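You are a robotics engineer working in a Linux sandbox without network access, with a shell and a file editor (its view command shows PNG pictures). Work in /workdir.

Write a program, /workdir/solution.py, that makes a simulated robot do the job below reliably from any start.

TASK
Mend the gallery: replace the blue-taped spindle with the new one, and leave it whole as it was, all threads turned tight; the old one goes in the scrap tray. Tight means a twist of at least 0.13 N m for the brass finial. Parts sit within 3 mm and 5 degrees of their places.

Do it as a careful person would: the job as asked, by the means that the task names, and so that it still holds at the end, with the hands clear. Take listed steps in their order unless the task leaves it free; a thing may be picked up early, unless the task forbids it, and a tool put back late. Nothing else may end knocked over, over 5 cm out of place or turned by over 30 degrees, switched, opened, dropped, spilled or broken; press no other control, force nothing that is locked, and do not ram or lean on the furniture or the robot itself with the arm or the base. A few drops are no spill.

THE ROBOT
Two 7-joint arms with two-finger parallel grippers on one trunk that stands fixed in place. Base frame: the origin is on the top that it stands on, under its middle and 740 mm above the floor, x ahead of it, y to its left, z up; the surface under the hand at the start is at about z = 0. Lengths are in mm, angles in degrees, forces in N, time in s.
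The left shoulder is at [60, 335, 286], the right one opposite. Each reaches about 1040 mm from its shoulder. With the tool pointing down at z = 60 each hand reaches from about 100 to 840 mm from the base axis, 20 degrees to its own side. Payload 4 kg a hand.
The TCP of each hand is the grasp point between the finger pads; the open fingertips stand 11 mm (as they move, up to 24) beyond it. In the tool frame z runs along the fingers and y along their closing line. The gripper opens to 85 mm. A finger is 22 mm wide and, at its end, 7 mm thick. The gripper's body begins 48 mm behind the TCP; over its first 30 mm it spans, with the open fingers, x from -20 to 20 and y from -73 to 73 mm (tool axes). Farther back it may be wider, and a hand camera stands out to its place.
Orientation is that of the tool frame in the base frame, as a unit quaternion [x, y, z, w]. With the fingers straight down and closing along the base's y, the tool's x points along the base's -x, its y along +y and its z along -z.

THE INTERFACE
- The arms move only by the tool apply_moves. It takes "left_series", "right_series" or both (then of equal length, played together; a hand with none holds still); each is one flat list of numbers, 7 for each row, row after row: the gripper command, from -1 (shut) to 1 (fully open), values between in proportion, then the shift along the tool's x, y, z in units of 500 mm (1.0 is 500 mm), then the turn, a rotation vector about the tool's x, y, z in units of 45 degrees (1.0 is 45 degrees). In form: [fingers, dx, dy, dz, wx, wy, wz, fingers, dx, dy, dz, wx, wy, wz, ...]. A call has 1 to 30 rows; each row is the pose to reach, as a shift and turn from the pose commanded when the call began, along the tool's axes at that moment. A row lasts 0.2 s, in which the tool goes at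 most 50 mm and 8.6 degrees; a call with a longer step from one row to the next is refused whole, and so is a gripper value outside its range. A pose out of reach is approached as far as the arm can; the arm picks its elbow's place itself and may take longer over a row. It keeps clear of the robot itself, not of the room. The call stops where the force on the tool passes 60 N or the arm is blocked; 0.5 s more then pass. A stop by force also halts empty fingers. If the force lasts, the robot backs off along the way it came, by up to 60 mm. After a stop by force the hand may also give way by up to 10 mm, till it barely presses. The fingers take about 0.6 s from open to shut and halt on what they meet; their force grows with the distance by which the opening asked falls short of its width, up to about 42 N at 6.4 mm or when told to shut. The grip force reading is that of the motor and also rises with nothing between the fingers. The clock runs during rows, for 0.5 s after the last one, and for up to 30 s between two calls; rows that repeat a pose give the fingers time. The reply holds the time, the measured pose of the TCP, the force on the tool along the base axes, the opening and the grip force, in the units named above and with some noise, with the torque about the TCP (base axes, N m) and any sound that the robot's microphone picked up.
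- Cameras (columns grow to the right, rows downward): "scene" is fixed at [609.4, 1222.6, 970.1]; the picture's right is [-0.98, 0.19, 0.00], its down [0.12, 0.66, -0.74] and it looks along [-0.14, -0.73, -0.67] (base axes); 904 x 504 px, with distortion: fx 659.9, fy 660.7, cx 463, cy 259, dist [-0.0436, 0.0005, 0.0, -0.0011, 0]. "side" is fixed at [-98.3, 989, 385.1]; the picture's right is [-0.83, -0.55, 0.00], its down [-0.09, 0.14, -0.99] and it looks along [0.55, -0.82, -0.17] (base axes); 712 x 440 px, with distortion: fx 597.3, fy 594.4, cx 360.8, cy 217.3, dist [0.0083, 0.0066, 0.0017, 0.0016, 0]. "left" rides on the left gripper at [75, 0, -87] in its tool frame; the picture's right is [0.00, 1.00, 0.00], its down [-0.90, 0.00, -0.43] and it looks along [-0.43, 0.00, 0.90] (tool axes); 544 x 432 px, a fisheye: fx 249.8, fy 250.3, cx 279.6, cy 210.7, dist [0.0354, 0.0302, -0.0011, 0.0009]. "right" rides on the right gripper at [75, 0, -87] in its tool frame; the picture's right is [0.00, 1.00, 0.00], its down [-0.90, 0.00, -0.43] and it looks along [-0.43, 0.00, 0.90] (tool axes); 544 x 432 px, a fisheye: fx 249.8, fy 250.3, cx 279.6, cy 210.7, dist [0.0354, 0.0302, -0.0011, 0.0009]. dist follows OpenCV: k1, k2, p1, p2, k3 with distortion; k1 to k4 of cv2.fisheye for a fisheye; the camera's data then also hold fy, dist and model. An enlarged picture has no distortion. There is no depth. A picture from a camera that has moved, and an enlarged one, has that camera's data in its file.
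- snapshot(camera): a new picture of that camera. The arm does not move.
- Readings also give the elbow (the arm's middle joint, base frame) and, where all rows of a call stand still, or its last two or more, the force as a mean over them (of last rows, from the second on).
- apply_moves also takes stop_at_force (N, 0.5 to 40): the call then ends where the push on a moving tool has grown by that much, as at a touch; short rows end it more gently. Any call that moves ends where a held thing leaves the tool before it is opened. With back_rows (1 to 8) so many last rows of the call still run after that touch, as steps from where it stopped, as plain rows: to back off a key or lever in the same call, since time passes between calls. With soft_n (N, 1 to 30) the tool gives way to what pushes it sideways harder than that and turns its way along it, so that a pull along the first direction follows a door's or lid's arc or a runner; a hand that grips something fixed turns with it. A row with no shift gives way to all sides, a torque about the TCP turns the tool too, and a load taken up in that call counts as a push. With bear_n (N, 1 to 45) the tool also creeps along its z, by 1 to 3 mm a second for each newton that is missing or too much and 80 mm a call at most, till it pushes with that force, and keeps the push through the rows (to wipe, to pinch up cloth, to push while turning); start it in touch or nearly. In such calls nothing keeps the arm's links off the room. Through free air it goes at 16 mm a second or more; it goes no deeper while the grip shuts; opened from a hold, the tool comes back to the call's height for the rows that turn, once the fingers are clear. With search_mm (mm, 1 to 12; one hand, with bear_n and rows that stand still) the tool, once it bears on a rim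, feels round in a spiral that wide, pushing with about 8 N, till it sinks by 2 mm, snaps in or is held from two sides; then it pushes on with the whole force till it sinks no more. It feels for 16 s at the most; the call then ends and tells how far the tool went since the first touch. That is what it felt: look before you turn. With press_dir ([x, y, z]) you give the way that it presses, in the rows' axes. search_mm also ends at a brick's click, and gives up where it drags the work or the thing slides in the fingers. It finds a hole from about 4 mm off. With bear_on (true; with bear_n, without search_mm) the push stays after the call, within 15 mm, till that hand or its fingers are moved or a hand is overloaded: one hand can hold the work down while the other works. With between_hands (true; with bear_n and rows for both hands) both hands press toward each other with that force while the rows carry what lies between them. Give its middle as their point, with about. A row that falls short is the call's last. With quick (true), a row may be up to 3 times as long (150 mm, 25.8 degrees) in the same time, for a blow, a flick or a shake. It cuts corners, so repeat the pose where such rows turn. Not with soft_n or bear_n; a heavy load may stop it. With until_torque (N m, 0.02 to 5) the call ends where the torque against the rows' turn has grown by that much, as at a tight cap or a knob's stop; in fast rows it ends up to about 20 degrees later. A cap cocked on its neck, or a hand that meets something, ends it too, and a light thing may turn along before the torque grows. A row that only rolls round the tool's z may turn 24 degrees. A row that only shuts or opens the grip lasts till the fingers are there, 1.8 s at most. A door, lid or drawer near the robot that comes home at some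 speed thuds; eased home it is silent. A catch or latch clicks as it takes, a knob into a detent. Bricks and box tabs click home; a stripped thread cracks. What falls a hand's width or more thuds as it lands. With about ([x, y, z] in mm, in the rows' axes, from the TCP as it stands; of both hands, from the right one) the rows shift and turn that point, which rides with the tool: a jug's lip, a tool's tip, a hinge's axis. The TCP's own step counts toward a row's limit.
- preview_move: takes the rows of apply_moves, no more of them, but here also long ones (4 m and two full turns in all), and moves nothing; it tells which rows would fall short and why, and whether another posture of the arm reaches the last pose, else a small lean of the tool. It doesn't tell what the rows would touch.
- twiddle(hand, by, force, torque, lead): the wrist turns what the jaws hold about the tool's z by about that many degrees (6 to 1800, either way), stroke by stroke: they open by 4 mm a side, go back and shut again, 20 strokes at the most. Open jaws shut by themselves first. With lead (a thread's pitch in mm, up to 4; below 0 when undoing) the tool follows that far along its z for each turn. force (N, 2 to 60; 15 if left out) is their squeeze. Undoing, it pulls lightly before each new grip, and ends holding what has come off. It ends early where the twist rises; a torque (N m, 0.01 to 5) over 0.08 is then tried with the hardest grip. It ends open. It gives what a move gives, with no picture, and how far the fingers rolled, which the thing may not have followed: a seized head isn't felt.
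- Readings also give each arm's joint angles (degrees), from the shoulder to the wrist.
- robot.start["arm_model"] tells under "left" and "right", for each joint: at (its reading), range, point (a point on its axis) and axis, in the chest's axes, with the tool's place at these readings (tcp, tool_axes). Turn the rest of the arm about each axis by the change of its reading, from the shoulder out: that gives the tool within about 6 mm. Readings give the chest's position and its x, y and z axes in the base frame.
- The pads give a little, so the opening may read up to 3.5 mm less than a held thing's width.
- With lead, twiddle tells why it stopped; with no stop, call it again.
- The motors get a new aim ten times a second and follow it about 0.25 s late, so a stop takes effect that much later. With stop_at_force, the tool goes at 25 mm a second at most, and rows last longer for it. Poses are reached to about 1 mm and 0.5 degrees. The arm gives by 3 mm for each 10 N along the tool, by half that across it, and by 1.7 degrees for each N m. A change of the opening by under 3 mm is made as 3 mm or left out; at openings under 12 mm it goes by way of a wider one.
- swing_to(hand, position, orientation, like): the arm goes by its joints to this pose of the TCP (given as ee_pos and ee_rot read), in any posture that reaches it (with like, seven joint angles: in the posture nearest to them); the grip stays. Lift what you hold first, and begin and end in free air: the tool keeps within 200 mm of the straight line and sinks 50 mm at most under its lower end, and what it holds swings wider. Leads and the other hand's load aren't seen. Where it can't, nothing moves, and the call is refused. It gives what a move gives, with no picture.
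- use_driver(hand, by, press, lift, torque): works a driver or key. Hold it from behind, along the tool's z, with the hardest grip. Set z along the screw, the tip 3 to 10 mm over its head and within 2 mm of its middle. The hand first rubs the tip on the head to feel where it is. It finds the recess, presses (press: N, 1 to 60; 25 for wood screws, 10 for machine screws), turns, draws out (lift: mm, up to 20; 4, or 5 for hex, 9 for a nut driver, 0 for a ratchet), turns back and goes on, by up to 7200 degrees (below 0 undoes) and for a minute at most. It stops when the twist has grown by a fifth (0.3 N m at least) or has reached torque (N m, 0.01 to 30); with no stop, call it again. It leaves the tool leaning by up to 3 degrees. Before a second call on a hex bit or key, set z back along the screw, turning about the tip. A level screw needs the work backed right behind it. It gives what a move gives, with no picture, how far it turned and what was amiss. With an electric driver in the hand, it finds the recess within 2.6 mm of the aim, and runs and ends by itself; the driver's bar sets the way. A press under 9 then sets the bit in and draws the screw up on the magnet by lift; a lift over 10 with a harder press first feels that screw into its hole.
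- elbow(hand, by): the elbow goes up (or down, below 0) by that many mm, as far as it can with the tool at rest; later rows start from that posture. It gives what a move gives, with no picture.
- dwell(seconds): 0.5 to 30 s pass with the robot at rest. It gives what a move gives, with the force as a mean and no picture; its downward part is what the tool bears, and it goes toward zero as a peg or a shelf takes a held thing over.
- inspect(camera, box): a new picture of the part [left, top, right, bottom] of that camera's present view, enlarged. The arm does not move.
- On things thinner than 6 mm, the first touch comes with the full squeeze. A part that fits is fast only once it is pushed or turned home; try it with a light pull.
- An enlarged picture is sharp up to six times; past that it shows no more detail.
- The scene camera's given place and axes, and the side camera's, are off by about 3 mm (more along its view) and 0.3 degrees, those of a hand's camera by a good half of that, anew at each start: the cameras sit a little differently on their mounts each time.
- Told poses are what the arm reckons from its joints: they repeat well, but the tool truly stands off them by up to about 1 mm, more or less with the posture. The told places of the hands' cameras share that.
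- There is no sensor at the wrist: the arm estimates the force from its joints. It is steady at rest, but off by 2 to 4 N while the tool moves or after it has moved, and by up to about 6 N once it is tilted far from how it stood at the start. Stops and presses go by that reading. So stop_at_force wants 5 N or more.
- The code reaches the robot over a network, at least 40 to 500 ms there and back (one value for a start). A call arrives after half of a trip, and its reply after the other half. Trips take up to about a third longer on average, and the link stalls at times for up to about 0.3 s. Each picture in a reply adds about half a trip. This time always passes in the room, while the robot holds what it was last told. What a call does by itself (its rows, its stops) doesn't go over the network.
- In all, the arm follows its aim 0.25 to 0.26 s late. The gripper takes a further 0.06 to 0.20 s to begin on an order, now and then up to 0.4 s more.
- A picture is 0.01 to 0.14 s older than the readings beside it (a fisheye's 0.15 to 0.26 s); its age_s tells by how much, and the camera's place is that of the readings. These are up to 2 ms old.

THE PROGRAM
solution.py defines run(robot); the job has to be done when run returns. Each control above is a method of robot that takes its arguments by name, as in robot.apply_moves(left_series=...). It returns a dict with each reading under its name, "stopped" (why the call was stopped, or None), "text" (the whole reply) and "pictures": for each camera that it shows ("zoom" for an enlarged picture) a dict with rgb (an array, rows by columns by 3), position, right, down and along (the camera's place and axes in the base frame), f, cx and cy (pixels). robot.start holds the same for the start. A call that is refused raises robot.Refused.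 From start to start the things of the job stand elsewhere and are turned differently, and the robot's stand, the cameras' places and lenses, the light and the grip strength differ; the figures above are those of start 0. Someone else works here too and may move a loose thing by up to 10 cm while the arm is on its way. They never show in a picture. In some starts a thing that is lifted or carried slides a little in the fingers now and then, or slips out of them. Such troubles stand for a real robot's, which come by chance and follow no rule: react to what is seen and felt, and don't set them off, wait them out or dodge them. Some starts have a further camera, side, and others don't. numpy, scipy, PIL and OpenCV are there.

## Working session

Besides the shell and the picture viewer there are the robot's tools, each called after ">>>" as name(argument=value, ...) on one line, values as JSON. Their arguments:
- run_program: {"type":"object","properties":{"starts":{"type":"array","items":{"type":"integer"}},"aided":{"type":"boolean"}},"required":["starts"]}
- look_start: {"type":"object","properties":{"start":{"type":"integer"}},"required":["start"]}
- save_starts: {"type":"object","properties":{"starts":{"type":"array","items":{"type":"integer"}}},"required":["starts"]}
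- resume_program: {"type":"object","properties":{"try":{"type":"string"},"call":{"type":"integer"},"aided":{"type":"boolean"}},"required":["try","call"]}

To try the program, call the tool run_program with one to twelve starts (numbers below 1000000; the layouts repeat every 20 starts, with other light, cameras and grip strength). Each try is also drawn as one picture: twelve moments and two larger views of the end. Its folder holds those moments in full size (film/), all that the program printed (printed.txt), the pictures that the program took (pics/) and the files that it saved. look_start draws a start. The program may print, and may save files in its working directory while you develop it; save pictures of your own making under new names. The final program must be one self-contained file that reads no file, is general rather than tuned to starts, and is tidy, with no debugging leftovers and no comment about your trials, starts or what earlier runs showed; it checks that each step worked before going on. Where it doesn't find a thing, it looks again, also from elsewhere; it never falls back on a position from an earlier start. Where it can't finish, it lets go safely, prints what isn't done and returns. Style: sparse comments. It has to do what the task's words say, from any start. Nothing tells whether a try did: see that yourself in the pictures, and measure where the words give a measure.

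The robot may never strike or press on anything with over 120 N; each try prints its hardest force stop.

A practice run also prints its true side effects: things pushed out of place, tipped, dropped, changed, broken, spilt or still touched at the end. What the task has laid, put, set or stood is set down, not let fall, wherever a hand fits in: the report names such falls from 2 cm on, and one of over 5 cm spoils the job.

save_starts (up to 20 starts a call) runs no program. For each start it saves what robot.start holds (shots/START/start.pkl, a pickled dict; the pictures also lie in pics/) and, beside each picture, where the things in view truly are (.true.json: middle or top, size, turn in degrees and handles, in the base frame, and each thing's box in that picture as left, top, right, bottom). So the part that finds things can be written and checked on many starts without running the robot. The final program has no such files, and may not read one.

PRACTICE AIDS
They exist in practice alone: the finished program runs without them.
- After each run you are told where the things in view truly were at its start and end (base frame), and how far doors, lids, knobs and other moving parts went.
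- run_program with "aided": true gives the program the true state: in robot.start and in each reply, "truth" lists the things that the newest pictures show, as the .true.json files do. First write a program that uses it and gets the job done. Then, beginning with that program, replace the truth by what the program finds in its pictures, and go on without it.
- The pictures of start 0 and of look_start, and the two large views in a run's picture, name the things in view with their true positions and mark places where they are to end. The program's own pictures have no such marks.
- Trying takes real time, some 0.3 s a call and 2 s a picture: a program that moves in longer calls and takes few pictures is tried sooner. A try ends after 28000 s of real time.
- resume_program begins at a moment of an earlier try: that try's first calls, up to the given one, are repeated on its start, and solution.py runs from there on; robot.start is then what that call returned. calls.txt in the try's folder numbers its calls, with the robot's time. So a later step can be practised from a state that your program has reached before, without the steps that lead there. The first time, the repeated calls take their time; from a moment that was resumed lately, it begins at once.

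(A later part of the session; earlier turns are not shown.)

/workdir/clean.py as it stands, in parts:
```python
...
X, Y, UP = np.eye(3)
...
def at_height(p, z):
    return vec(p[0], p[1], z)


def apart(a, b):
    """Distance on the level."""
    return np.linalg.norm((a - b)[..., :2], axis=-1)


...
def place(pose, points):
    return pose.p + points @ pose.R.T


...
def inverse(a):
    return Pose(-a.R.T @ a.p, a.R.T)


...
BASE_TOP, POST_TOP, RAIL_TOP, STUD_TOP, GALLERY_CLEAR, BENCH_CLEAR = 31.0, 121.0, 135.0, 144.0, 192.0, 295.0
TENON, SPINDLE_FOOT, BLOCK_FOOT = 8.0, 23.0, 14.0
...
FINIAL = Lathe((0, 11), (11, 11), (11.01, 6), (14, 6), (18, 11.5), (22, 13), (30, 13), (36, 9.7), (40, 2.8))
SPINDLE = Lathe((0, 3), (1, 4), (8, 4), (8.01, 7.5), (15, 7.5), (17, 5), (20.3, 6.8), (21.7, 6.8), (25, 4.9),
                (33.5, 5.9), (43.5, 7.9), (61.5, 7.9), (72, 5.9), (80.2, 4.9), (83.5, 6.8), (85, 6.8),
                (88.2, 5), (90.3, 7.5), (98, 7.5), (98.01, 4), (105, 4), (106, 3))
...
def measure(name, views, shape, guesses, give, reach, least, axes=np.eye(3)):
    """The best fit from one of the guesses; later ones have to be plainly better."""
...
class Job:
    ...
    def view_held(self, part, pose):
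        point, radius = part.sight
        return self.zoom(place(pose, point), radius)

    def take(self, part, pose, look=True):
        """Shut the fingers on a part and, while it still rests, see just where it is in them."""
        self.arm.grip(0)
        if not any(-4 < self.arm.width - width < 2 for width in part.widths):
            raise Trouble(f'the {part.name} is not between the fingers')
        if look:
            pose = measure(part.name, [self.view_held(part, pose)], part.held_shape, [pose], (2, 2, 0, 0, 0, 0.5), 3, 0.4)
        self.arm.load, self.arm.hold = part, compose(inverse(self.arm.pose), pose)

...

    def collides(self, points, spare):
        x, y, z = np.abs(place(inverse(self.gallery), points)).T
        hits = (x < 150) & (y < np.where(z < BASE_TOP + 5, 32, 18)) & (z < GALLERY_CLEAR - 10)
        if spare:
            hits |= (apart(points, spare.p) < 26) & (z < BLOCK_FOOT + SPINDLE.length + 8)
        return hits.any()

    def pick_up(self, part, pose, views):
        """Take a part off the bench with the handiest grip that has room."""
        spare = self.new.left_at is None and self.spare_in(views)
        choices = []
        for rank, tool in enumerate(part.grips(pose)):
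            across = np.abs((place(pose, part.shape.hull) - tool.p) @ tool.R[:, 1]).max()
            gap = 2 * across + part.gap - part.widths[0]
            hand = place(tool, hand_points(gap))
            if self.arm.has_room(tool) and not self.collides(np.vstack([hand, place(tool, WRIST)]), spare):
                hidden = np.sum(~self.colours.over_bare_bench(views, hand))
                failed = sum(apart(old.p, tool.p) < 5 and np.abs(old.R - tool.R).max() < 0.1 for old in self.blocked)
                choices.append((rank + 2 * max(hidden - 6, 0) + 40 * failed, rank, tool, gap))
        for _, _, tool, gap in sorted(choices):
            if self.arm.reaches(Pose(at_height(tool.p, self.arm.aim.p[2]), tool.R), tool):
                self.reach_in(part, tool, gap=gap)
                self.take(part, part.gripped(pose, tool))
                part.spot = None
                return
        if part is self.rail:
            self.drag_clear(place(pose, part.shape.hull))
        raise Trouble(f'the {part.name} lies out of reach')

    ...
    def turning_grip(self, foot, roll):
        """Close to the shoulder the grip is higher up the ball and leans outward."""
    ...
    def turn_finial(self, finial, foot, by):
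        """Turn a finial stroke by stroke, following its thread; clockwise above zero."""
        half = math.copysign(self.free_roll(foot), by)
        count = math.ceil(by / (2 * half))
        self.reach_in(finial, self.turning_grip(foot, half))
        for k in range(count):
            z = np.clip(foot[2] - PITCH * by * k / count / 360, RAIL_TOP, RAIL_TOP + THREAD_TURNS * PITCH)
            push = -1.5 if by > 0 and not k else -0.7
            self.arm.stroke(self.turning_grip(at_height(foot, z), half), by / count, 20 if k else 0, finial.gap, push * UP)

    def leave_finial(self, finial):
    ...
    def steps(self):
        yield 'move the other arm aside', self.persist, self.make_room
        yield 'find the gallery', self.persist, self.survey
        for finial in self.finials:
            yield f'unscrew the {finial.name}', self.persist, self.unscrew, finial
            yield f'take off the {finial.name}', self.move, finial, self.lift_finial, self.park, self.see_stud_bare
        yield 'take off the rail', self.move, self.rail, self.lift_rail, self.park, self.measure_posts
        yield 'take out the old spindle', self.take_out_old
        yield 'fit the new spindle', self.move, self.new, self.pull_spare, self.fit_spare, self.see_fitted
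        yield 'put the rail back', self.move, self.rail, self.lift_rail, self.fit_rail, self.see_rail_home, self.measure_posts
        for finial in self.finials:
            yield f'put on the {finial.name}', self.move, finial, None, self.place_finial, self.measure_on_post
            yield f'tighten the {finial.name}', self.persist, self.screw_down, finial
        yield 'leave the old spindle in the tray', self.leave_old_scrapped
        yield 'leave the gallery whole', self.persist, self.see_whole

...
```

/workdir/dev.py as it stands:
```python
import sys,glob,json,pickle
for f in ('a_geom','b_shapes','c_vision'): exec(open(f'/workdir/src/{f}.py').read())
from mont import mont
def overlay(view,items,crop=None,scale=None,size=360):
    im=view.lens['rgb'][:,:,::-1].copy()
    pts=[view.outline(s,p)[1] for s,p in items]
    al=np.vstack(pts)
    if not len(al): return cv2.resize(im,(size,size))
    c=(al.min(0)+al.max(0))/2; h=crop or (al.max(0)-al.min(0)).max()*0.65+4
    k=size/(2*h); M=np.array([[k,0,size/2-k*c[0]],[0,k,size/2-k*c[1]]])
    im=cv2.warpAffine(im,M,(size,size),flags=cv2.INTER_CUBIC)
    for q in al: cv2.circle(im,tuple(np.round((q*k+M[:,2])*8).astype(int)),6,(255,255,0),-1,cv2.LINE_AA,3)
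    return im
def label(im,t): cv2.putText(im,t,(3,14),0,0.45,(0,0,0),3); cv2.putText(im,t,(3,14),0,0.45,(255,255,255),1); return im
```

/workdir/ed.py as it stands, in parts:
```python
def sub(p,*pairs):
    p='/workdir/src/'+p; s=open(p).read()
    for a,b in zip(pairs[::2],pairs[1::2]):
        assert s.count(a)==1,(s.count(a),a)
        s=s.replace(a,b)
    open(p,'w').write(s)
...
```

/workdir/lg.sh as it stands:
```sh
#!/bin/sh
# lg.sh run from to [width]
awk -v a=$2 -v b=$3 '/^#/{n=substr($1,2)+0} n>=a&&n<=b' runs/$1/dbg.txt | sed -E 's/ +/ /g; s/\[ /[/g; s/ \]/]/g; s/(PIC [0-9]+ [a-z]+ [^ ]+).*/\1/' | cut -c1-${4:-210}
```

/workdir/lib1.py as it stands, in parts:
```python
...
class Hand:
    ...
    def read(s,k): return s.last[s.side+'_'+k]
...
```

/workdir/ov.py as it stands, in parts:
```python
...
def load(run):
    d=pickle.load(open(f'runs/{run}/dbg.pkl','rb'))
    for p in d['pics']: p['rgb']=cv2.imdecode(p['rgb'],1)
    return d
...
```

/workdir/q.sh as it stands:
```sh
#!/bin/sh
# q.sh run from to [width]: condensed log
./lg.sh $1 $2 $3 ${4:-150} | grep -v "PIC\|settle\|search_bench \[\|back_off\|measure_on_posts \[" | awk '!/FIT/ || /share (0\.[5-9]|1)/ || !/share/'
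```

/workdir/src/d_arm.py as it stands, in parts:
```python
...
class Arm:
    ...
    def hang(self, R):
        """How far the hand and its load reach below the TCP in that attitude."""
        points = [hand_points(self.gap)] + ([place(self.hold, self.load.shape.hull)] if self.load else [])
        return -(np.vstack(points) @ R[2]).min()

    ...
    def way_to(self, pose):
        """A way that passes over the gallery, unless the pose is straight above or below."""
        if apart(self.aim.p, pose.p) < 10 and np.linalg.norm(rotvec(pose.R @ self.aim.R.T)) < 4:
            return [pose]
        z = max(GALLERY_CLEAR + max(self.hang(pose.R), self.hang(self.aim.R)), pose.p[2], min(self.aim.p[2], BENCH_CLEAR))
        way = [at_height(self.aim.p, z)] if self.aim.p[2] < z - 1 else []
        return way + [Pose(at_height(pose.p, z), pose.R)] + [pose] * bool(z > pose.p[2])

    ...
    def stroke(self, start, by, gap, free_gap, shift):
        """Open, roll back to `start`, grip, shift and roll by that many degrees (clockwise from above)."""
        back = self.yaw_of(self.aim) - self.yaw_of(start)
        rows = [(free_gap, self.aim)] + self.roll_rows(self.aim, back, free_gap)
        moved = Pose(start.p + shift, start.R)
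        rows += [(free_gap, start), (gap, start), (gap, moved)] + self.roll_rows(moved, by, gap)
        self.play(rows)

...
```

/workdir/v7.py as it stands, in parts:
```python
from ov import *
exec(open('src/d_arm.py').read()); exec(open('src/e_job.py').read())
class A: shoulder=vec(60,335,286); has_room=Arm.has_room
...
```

```bash
cd /workdir; for s in 112 113 114 115 116 117 118 119 120 122 125 127; do echo "$s $(grep -h TWIDDLE runs/038_start$s/dbg.txt | sed -E 's/^#[0-9]+ TWIDDLE [0-9.]+ ([-0-9.]+) .*\] (.*)/\1 \2;/; s/the twist at the wrist rose to the torque asked for/OK/' | tr '\n' ' ')"; done; ./lg.sh 038_start118 196 214 190 | grep -v PIC
```

```text
112 11.0 OK; 11.0 OK; 
113 11.0 OK; 11.0 OK; 
114 11.0 OK; 2.0 OK; 
115 11.0 OK; 1.0 OK; 
116 21.0 OK; 11.0 OK; 
117 12.0 OK; 11.0 OK; 
118 12.0 OK; 11.0 OK; 
119 11.0 OK; 12.0 OK; 
120 11.0 OK; 11.0 OK; 
122 21.0 OK; 11.0 OK; 
125 12.0 OK; 11.0 OK; 
127 11.0 OK; 11.0 OK; 
#196 545.1 search_bench [350.1 130.2 215.2] e [0.1 0.2 0.2] yaw 44.5 [-0.1 -0.3] F [3.0, 0.9, 0.5] Mz -0.05 w 85.1 0.0 j [58 13 29 112 -8 57 -70] 
 FIT 81 search_bench/pose_at_rest RAIL [351.19 129.63 0.] d [0.31 -0.37 0.] rot [0. 0. 0.15] share 0.87
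 FIT 82 search_bench/pose_at_rest RAIL [350.1 128.68 7.07] d [-0.41 -0.44 0.] rot [-0. -0. -0.27] share 0.00
 FIT 83 search_bench/pose_at_rest RAIL [352.17 130.92 7.07] d [0.05 1.79 0.] rot [0. -0. -0.35] share 0.00
 FIT 84 search_bench/pose_at_rest RAIL [348.55 126. 5.13] d [-1.45 0.14 0.] rot [0. -0. 0.13] share 0.52
 FIT 85 search_bench/pose_at_rest RAIL [349.95 133.25 5.13] d [-0.93 0.85 0.] rot [-0. 0. 0.16] share 0.31
 FIT 86 search_bench/pose_at_rest RAIL [350.36 128.58 14.11] d [0.21 -1.42 0.] rot [0. 0. 0.09] share 0.36
 FIT 87 search_bench/pose_at_rest RAIL [351.22 129.98 -0.93] d [0.03 0.35 -0.93] rot [0.45 -0.11 -0.01] share 0.89
 FIT 88 search_bench/pose_at_rest RAIL [351.21 129.97 -0.94] d [1.11 1.28 -8.] rot [0.44 -3.11 0.39] share 0.89
 FIT 89 search_bench/pose_at_rest RAIL [351.22 129.97 -0.93] d [-0.95 -0.94 -7.99] rot [0.44 2.89 0.5] share 0.89
 FIT 90 search_bench/pose_at_rest RAIL [351.2 126.94 -3.91] d [2.65 0.94 -9.04] rot [6.96 0.09 -0.08] share 0.00
 FIT 91 search_bench/pose_at_rest RAIL [351.22 129.99 -0.93] d [1.27 -3.26 -6.06] rot [-19.55 -0.16 -0.04] share 0.89
 FIT 92 search_bench/pose_at_rest RAIL [351.88 131.32 -0.18] d [1.53 2.74 -14.29] rot [2.1 -4.78 -0.41] share 0.70
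#199 PREVIEW every row is in reach
#200 554.5 pick_up/reach_in [359.6 129.5 215.1] e [0.4 -0.2 0.1] yaw 0.0 [0.1 0.1] F [0.5, -0.7, -2.4] Mz -0.2 w 46.4 0.0 j [53 14 23 110 -6 57 -27] 
#202 565.9 pick_up/reach_in/feel [359.4 129.7 23.3] e [0.2 0. 0.3] yaw 0.1 [-0. 0.1] F [0.0, 0.3, 0.8] Mz -0.04 w 46.4 0.0 j [42 36 12 123 -19 22 -15] 
#203 567.1 pick_up/reach_in/settle [359.5 129.5 23.6] e [0.3 -0.2 0.6] yaw 0.1 [0.1 0.] F [-0.1, 0.3, 0.8] Mz -0.05 w 46.4 0.0 j [42 36 12 123 -19 22 -15] 
#204 569.1 pick_up/take/grip [359.7 129.6 23.8] e [0.5 -0.1 0.8] yaw 0.1 [0.2 0.] F [1.2, -1.1, 1.2] Mz 0.06 w 30.1 38.1 j [42 36 12 123 -19 22 -15] 
 FIT 93 pick_up/take RAIL_FRONT [351.12 129.89 0.] d [-0.06 0.26 0.] rot [0. 0. -0.03] share 0.63
 FIT 94 fit_rail/right_way_up/sockets_show RAIL_SOCKET [351.12 129.89 -0.] d [0. -0. 0.] rot [0. 0. 0.] share 0.00
#207 573.0 fit_rail [360.2 200.5 193.1] e [0.2 0.2 0.3] yaw 0.1 [0.1 0.] F [2.9, 0.1, 0.7] Mz -0.2 w 30.1 38.5 j [45 11 26 118 -6 52 -16] 
 FIT 95 fit_rail/check_load RAIL_FRONT [351.78 200.96 168.56] d [0.21 0.17 -0.76] rot [-0.02 0.22 0.03] share 0.99
 FIT 96 fit_rail/check_load RAIL_FRONT [351.78 200.96 168.61] d [1.84 0.17 -1.37] rot [-0.01 -3.75 0.03] share 0.99
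 FIT 97 fit_rail/check_load RAIL_FRONT [351.79 200.96 168.51] d [-1.47 0.17 -0.27] rot [-0.02 4.18 0.03] share 0.99
 FIT 98 fit_rail/check_load RAIL_FRONT [351.77 200.95 168.71] d [4.2 0.17 -2.47] rot [0. -9.69 0.04] share 0.99
 FIT 99 fit_rail/check_load RAIL_FRONT [350.73 201.61 170.3] d [-5.11 0.81 2.12] rot [-0.02 8.99 -0.1] share 0.54
 MOVED False [-8.7 -0.3 23.8] slant 0.2 hold [-8.7 -0.3 23.8]
#209 575.4 fit_rail [359.5 290.1 192.8] e [-0.3 -0.2 0.] yaw 0.1 [0.1 0.] F [2.5, -2.5, -1.3] Mz -0.1 w 30.1 38.4 j [34 8 30 122 -5 51 -1] 
#210 576.7 fit_rail/settle [360.2 290.5 171.5] e [0.4 0.2 -0.3] yaw 0.1 [0.1 0.] F [2.3, -0.4, -2.2] Mz -0.04 w 30.1 38.0 j [32 11 29 124 -7 46 1] 
 FIT 100 fit_rail/hole_shift RAIL_HOLE [351.58 290.92 147.72] d [0.01 0.13 -0.] rot [0. 0. 0.] share 1.00
#212 579.0 fit_rail/feel [360.5 290.6 167.1] e [0.7 0.3 -0.] yaw 0.0 [0.1 0.] F [2.9, -0.1, -0.7] Mz -0.21 w 30.1 37.8 j [32 11 29 125 -8 45 2] stopped in row 3 (left hand): the force on the
#213 581.0 fit_rail [359.8 290.4 189.1] e [-0. 0.1 0.1] yaw 0.0 [0.1 0.] F [2.3, -1.1, -3.8] Mz -0.23 w 30.1 38.3 j [33 9 29 123 -6 50 0] 
#214 582.5 back_off [360. 290.6 215.3] e [0.2 0.3 -0.5] yaw 0.0 [0.1 0.] F [1.7, -0.1, -1.8] Mz -0.21 w 30.1 38.0 j [34 6 29 120 -3 55 -3] 
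FAILED bring rail | the rail does not go onto its studs | t 582.5 #214
```

```bash
cd /workdir && ./q.sh 038_start117 232 262 170 | head -50; ./q.sh 038_start127 234 244 170
```

```text
 FIT 115 search_bench/pose_at_rest FINIAL [345.23 181.21 0.] d [0.36 0.09 0.] rot [0. 0. 8.86] share 0.97
 FIT 121 search_bench/pose_at_rest FINIAL [345.17 181.37 -0.77] d [-0.07 0.15 -0.77] rot [0.3 -0.08 5.66] share 0.99
#235 PREVIEW every row is in reach
#236 646.2 pick_up/reach_in [345. 180.6 214.4] e [-0.2 0.4 -0.6] yaw -90.1 [0.2 8.1] F [-0.9, 0.0, 3.5] Mz 0.0 w 37.6 0.0 j [47 11 16 113 4 60 56] 
#238 656.5 pick_up/reach_in/feel [345.4 180.6 59.] e [0.2 0.4 -0.] yaw -90.1 [0. 8.1] F [-2.8, 1.0, 5.3] Mz -0.09 w 37.6 0.0 j [44 30 14 125 0 30 58] stopped in row 12 (l
FAILED bring far finial | something is in the way to the far finial | t 660.6 #240
#241 663.0 measure_on_post [463.3 291. 216.8] e [0. 0.7 -0.2] yaw -86.3 [-0.2 -0.1] F [-3.9, -0.8, 2.7] Mz -0.02 w 85.2 0.0 j [22 19 22 102 -8 60 90] 
#243 668.8 measure_on_post [463. 290.5 216.3] e [-0.3 0.2 -0.7] yaw 73.7 [0. 0.3] F [-0.7, 1.2, 1.4] Mz -0.07 w 85.2 0.1 j [48 27 61 103 -25 65 -53] 
FAILED measure_on_post far finial | the far finial is not where it should be | t 672.4 #246
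#247 674.3 straighten/swing [462.9 290.5 349.8] e [-0.4 0.2 -0.2] yaw 73.7 [0.2 -0.] F [-0.5, 0.2, 1.8] Mz 0.03 w 85.2 0.1 j [52 19 65 86 -17 86 -60] 
#248 SWING 678.5 [4.9, 2.8, 6.4, 94.6, -0.5, 82.6, 1.6] None
 FIT 130 search_bench/pose_at_rest FINIAL [345.21 180.95 0.] d [0.09 -0.17 0.] rot [0. 0. -8.9] share 0.97
 FIT 136 search_bench/pose_at_rest FINIAL [345.16 181.02 -0.26] d [-0.06 0.07 -0.26] rot [0.21 -0. -7.02] share 0.98
#258 PREVIEW every row is in reach
#259 704.0 pick_up/reach_in [346.9 182. 214.5] e [0.7 1. -0.5] yaw 0.0 [-7.8 0.2] F [-0.3, -0.3, 2.1] Mz 0.09 w 37.6 0.1 j [19 14 -6 110 -2 64 -24] 
#261 715.0 pick_up/reach_in/feel [346.6 182.3 31.7] e [0.4 1.3 -1.2] yaw 0.1 [-7.8 0.2] F [-1.2, 1.3, 3.8] Mz 0.15 w 37.6 0.1 j [21 35 -5 122 -1 29 -24] 
 FIT 120 search_bench/pose_at_rest FINIAL [333.43 291.4 0.] d [0.3 0.28 0.] rot [0. 0. -9.54] share 0.94
 FIT 126 search_bench/pose_at_rest FINIAL [333.36 291.45 0.16] d [-0.07 0.05 0.16] rot [0.07 0.11 -7.77] share 0.93
#236 PREVIEW every row is in reach
#237 608.6 pick_up/reach_in [333.7 290.3 214.3] e [0.3 -0.1 -0.7] yaw -90.1 [-0.1 8.3] F [0.4, 1.8, -1.8] Mz 0.03 w 37.4 0.0 j [0 5 -18 121 11 57 66] 
#239 619.4 pick_up/reach_in/feel [333.6 290.2 32.1] e [0.2 -0.2 -0.8] yaw -90.0 [-0.1 7.8] F [0.4, 2.3, 0.4] Mz 0.13 w 37.4 0.2 j [12 32 -6 136 36 18 38] 
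#241 621.9 pick_up/take/grip [333.8 290.3 32.3] e [0.4 -0.1 -0.6] yaw -90.0 [0. 7.9] F [0.4, 2.3, 0.3] Mz 0.12 w 0.0 34.5 j [12 32 -6 136 36 18 38] 
FAILED bring far finial | the far finial is not between the fingers | t 626.1 #243
#244 628.2 measure_on_post [410.8 390.5 216.3] e [-0. -0. -0.7] yaw -71.0 [0.3 -0.] F [-1.1, 1.5, -0.4] Mz 0.06 w 85.0 0.1 j [-20 13 -12 110 3 57 78] 
```

```bash
cd /workdir && ./lg.sh 038_start117 226 241 330 | grep -v FIT; cat ov.py | head -30; grep -c . runs/038_start117/calls.txt; ls runs/038_start117/pics | sed -n 55,75p
```

```text
#226 624.4 search_bench [374.6 190.8 259.4] e [-0.5 -0.2 -0.6] yaw -104.5 [0. 0.3] F [-1.8, 2.5, 2.2] Mz 0.14 w 85.2 0.1 j [41 8 20 107 -3 65 84] 
#227 PIC 64 snapshot search_bench
#228 630.2 search_bench [374.9 190.8 259.6] e [-0.2 -0.2 -0.4] yaw 55.4 [0.2 0.1] F [0.3, 2.2, 1.3] Mz -0.14 w 85.2 0.1 j [56 9 37 108 -6 65 -72] 
#229 PIC 65 snapshot search_bench
#230 632.7 search_bench [344.2 182.5 214.4] e [0.2 0.5 -0.6] yaw 51.7 [0.1 0.] F [-2.5, 0.5, 1.0] Mz 0.02 w 85.2 0.0 j [57 9 34 117 -6 56 -72] 
#231 PIC 66 inspect search_bench
#232 638.5 search_bench [343.9 182.5 214.4] e [-0.1 0.5 -0.6] yaw -108.2 [0.2 0.1] F [-3.8, 0.3, 3.8] Mz -0.01 w 85.2 0.0 j [41 8 15 117 -2 55 84] 
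#233 PIC 67 inspect search_bench
#234 PIC 68 snapshot search_bench
#235 PREVIEW every row is in reach
#236 646.2 pick_up/reach_in [345. 180.6 214.4] e [-0.2 0.4 -0.6] yaw -90.1 [0.2 8.1] F [-0.9, 0.0, 3.5] Mz 0.0 w 37.6 0.0 j [47 11 16 113 4 60 56] 
#238 656.5 pick_up/reach_in/feel [345.4 180.6 59.] e [0.2 0.4 -0.] yaw -90.1 [0. 8.1] F [-2.8, 1.0, 5.3] Mz -0.09 w 37.6 0.0 j [44 30 14 125 0 30 58] stopped in row 12 (left hand): the force on the tool changed by as much as was asked; the commanded pose now lies on the row's line, as far along as t
#239 657.8 back_off/grip [345.6 180.5 59.2] e [0.4 0.3 0.2] yaw -90.1 [0.2 8.1] F [-2.6, 0.9, 4.4] Mz -0.13 w 49.6 0.1 j [44 30 14 125 0 30 58] 
#240 660.6 back_off [345. 180.9 214.7] e [-0.2 0.7 -0.6] yaw -90.1 [0.1 8.] F [0.8, 0.7, -0.1] Mz -0.13 w 49.6 0.1 j [46 11 14 113 5 60 56] 
FAILED bring far finial | something is in the way to the far finial | t 660.6 #240
#241 663.0 measure_on_post [463.3 291. 216.8] e [0. 0.7 -0.2] yaw -86.3 [-0.2 -0.1] F [-3.9, -0.8, 2.7] Mz -0.02 w 85.2 0.0 j [22 19 22 102 -8 60 90] 
from dev import *
def load(run):
    d=pickle.load(open(f'runs/{run}/dbg.pkl','rb'))
    for p in d['pics']: p['rgb']=cv2.imdecode(p['rgb'],1)
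    return d
def views_of(d,f):
    V=[]
    for n,(e,a) in zip(f['pics'],f['eyes']):
        v=View(d['pics'][n],np.zeros(6)); v.eye,v.axes=e,a; V.append(v)
    return V
def tiles(run,sel,size=330,d=None):
    d=d or load(run); ims=[]
    for i,f in enumerate(d['fits']):
        if sel(i,f):
            for v in views_of(d,f):
                ims.append(label(overlay(v,[(globals()[f['shape']],Pose(*f['pose']))],size=size),f"{run[-7:]} {i} {f['who'][-22:]} {f['share']:.2f}"))
    return ims
if __name__=='__main__':
    run=sys.argv[1]; ids=eval(sys.argv[2]); cols=int(sys.argv[3]); size=int(sys.argv[4])
    mont(tiles(run,lambda i,f:i in ids,size),'pics/m.png',cols,size)
381
129_zoom.json
129_zoom.png
131_left.json
131_left.png
133_zoom.json
133_zoom.png
135_zoom.json
135_zoom.png
141_zoom.json
141_zoom.png
144_zoom.json
144_zoom.png
146_zoom.json
146_zoom.png
155_zoom.json
155_zoom.png
157_left.json
157_left.png
160_zoom.json
160_zoom.png
162_zoom.json
```

```bash
cd /workdir && python3 - <<'E'
from ov import *
d=load('038_start117')
ims=[label(cv2.resize(d['pics'][n]['rgb'],(520,413)),str(n)+d['pics'][n]['who'][-20:]) for n in (64,68,71,72)]
import numpy as np
cv2.imwrite('pics/m.png',np.vstack([np.hstack(ims[:2]),np.hstack(ims[2:])])[...,::-1])
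E
./lg.sh 038_start117 258 264 300 | grep -v FIT
```

```text
#258 PREVIEW every row is in reach
#259 704.0 pick_up/reach_in [346.9 182. 214.5] e [0.7 1. -0.5] yaw 0.0 [-7.8 0.2] F [-0.3, -0.3, 2.1] Mz 0.09 w 37.6 0.1 j [19 14 -6 110 -2 64 -24] 
#261 715.0 pick_up/reach_in/feel [346.6 182.3 31.7] e [0.4 1.3 -1.2] yaw 0.1 [-7.8 0.2] F [-1.2, 1.3, 3.8] Mz 0.15 w 37.6 0.1 j [21 35 -5 122 -1 29 -24] 
#262 716.3 pick_up/reach_in/settle [346.7 182.3 32.] e [0.5 1.3 -0.9] yaw 0.1 [-7.8 0.2] F [-1.2, 1.3, 3.8] Mz 0.15 w 37.6 0.0 j [21 35 -5 123 -1 29 -24] 
#263 718.0 pick_up/reach_in/settle [346.6 181.4 32.3] e [0.4 0.4 -0.6] yaw 0.1 [-7.8 0.2] F [-0.9, 1.5, 2.6] Mz 0.14 w 37.6 0.0 j [21 35 -5 122 -1 30 -24] 
#264 719.6 pick_up/take/grip [346.8 181.4 32.4] e [0.6 0.4 -0.5] yaw 0.1 [-7.8 0.2] F [-0.8, 1.4, 2.6] Mz 0.16 w 25.2 44.6 j [21 35 -5 122 -1 30 -24] 
```

View /workdir/pics/m.png

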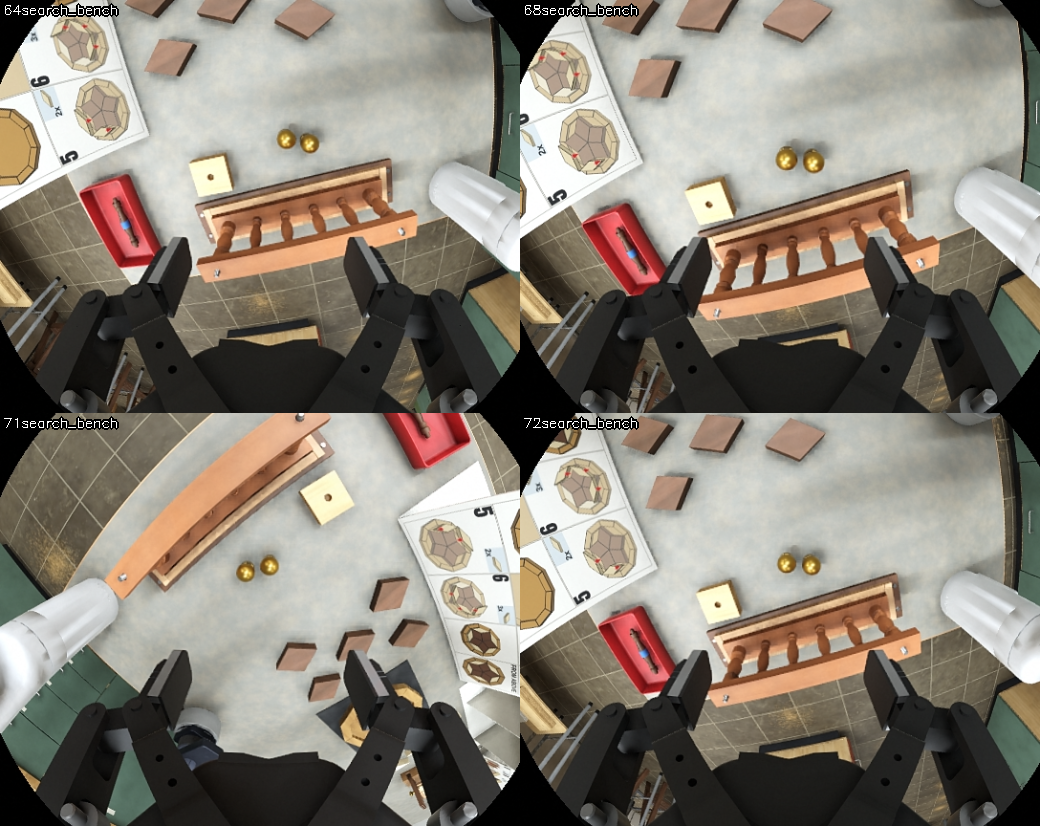

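```bash
cd /workdir && python3 - <<'E'
from ed import *
sub('e_job.py',
"""    def collides(self, points, spare):
        x, y, z = np.abs(place(inverse(self.gallery), points)).T
        hits = (x < 150) & (y < np.where(z < BASE_TOP + 5, 32, 18)) & (z < GALLERY_CLEAR - 10)
        if spare:
            hits |= (apart(points, spare.p) < 26) & (z < BLOCK_FOOT + SPINDLE.length + 8)
        return hits.any()
""","""    def collides(self, points, spare):
        x, y, z = np.abs(place(inverse(self.gallery), points)).T
        hits = (x < 150) & (y < np.where(z < BASE_TOP + 5, 32, 18)) & (z < GALLERY_CLEAR - 10)
        if spare:
            hits |= (apart(points, spare.p) < 26) & (z < BLOCK_FOOT + SPINDLE.length + 8)
        return hits.any()

    def crowds(self, points, part):
        \"\"\"Whether the points would meet a parked finial other than this part.\"\"\"
        spots = [finial.spot for finial in self.finials if finial is not part and finial.spot is not None]
        return any(((apart(points, spot) < 20) & (points[:, 2] < FINIAL.length + 5)).any() for spot in spots)
""",
"choices.append((rank + 2 * max(hidden - 6, 0) + 40 * failed, rank, tool, gap))",
"cost = rank + 2 * max(hidden - 6, 0) + 20 * self.crowds(hand, part) + 40 * failed\n                choices.append((cost, rank, tool, gap))")
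E
sh mk.sh; python3 - <<'E'
import ast,re,collections
s=open('/workdir/clean.py').read(); t=ast.parse(s)
names=collections.Counter(re.findall(r'[A-Za-z_]\w*',s))
for n in ast.walk(t):
    if isinstance(n,(ast.FunctionDef,ast.ClassDef)) and names[n.name]<2 and not n.name.startswith('__'): print('unused',n.name)
    if isinstance(n,ast.Name) and isinstance(n.ctx,ast.Store) and names[n.id]<2: print('unused var',n.id)
    if isinstance(n,ast.Attribute) and isinstance(n.ctx,ast.Store) and names[n.attr]<2: print('unused attr',n.attr)
    if isinstance(n,ast.FunctionDef):
        used={m.id for m in ast.walk(n) if isinstance(m,ast.Name) and isinstance(m.ctx,ast.Load)}
        for a in n.args.args:
            if a.arg not in used and a.arg not in('self','_'): print('unused arg',n.name,a.arg)
        for m in ast.walk(n):
            if isinstance(m,ast.Name) and isinstance(m.ctx,ast.Store) and m.id not in used and m.id!='_': print('unused local',n.name,m.id)
print([ (i+1,len(l)) for i,l in enumerate(s.split('\n')) if len(l)>120])
E
python3 -m pyflakes clean.py 2>&1 | head
```

```text
1511 clean.py
unused arg outline eye
unused arg is_itself views
unused arg is_itself colours
unused arg is_itself pose
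unused arg gripped tool
unused arg may_rest slant
[(725, 122), (1001, 122), (1161, 123), (1485, 126)]
python3.13: No module named pyflakes
```

```bash
cd /workdir && for n in 725 1001 1161 1485; do sed -n ${n}p clean.py; done; python3 - <<'E'
from ed import *
sub('d_arm.py',
"""        z = max(GALLERY_CLEAR + max(self.hang(pose.R), self.hang(self.aim.R)), pose.p[2], min(self.aim.p[2], BENCH_CLEAR))
""","""        hang = max(self.hang(pose.R), self.hang(self.aim.R))
        z = max(GALLERY_CLEAR + hang, pose.p[2], min(self.aim.p[2], BENCH_CLEAR))
""")
sub('e_job.py',
"""            pose = measure(part.name, [self.view_held(part, pose)], part.held_shape, [pose], (2, 2, 0, 0, 0, 0.5), 3, 0.4)
""","""            view = self.view_held(part, pose)
            pose = measure(part.name, [view], part.held_shape, [pose], (2, 2, 0, 0, 0, 0.5), 3, 0.4)
""",
"""            push = -1.5 if by > 0 and not k else -0.7
            self.arm.stroke(self.turning_grip(at_height(foot, z), half), by / count, 20 if k else 0, finial.gap, push * UP)
""","""            start, push = self.turning_grip(at_height(foot, z), half), -1.5 if by > 0 and not k else -0.7
            self.arm.stroke(start, by / count, 20 if k else 0, finial.gap, push * UP)
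""",
"""        yield 'put the rail back', self.move, self.rail, self.lift_rail, self.fit_rail, self.see_rail_home, self.measure_posts
""","""        yield ('put the rail back', self.move, self.rail, self.lift_rail, self.fit_rail, self.see_rail_home,
               self.measure_posts)
""")
E
sh mk.sh
```

```text
        z = max(GALLERY_CLEAR + max(self.hang(pose.R), self.hang(self.aim.R)), pose.p[2], min(self.aim.p[2], BENCH_CLEAR))
            pose = measure(part.name, [self.view_held(part, pose)], part.held_shape, [pose], (2, 2, 0, 0, 0, 0.5), 3, 0.4)
            self.arm.stroke(self.turning_grip(at_height(foot, z), half), by / count, 20 if k else 0, finial.gap, push * UP)
        yield 'put the rail back', self.move, self.rail, self.lift_rail, self.fit_rail, self.see_rail_home, self.measure_posts
1514 clean.py
```

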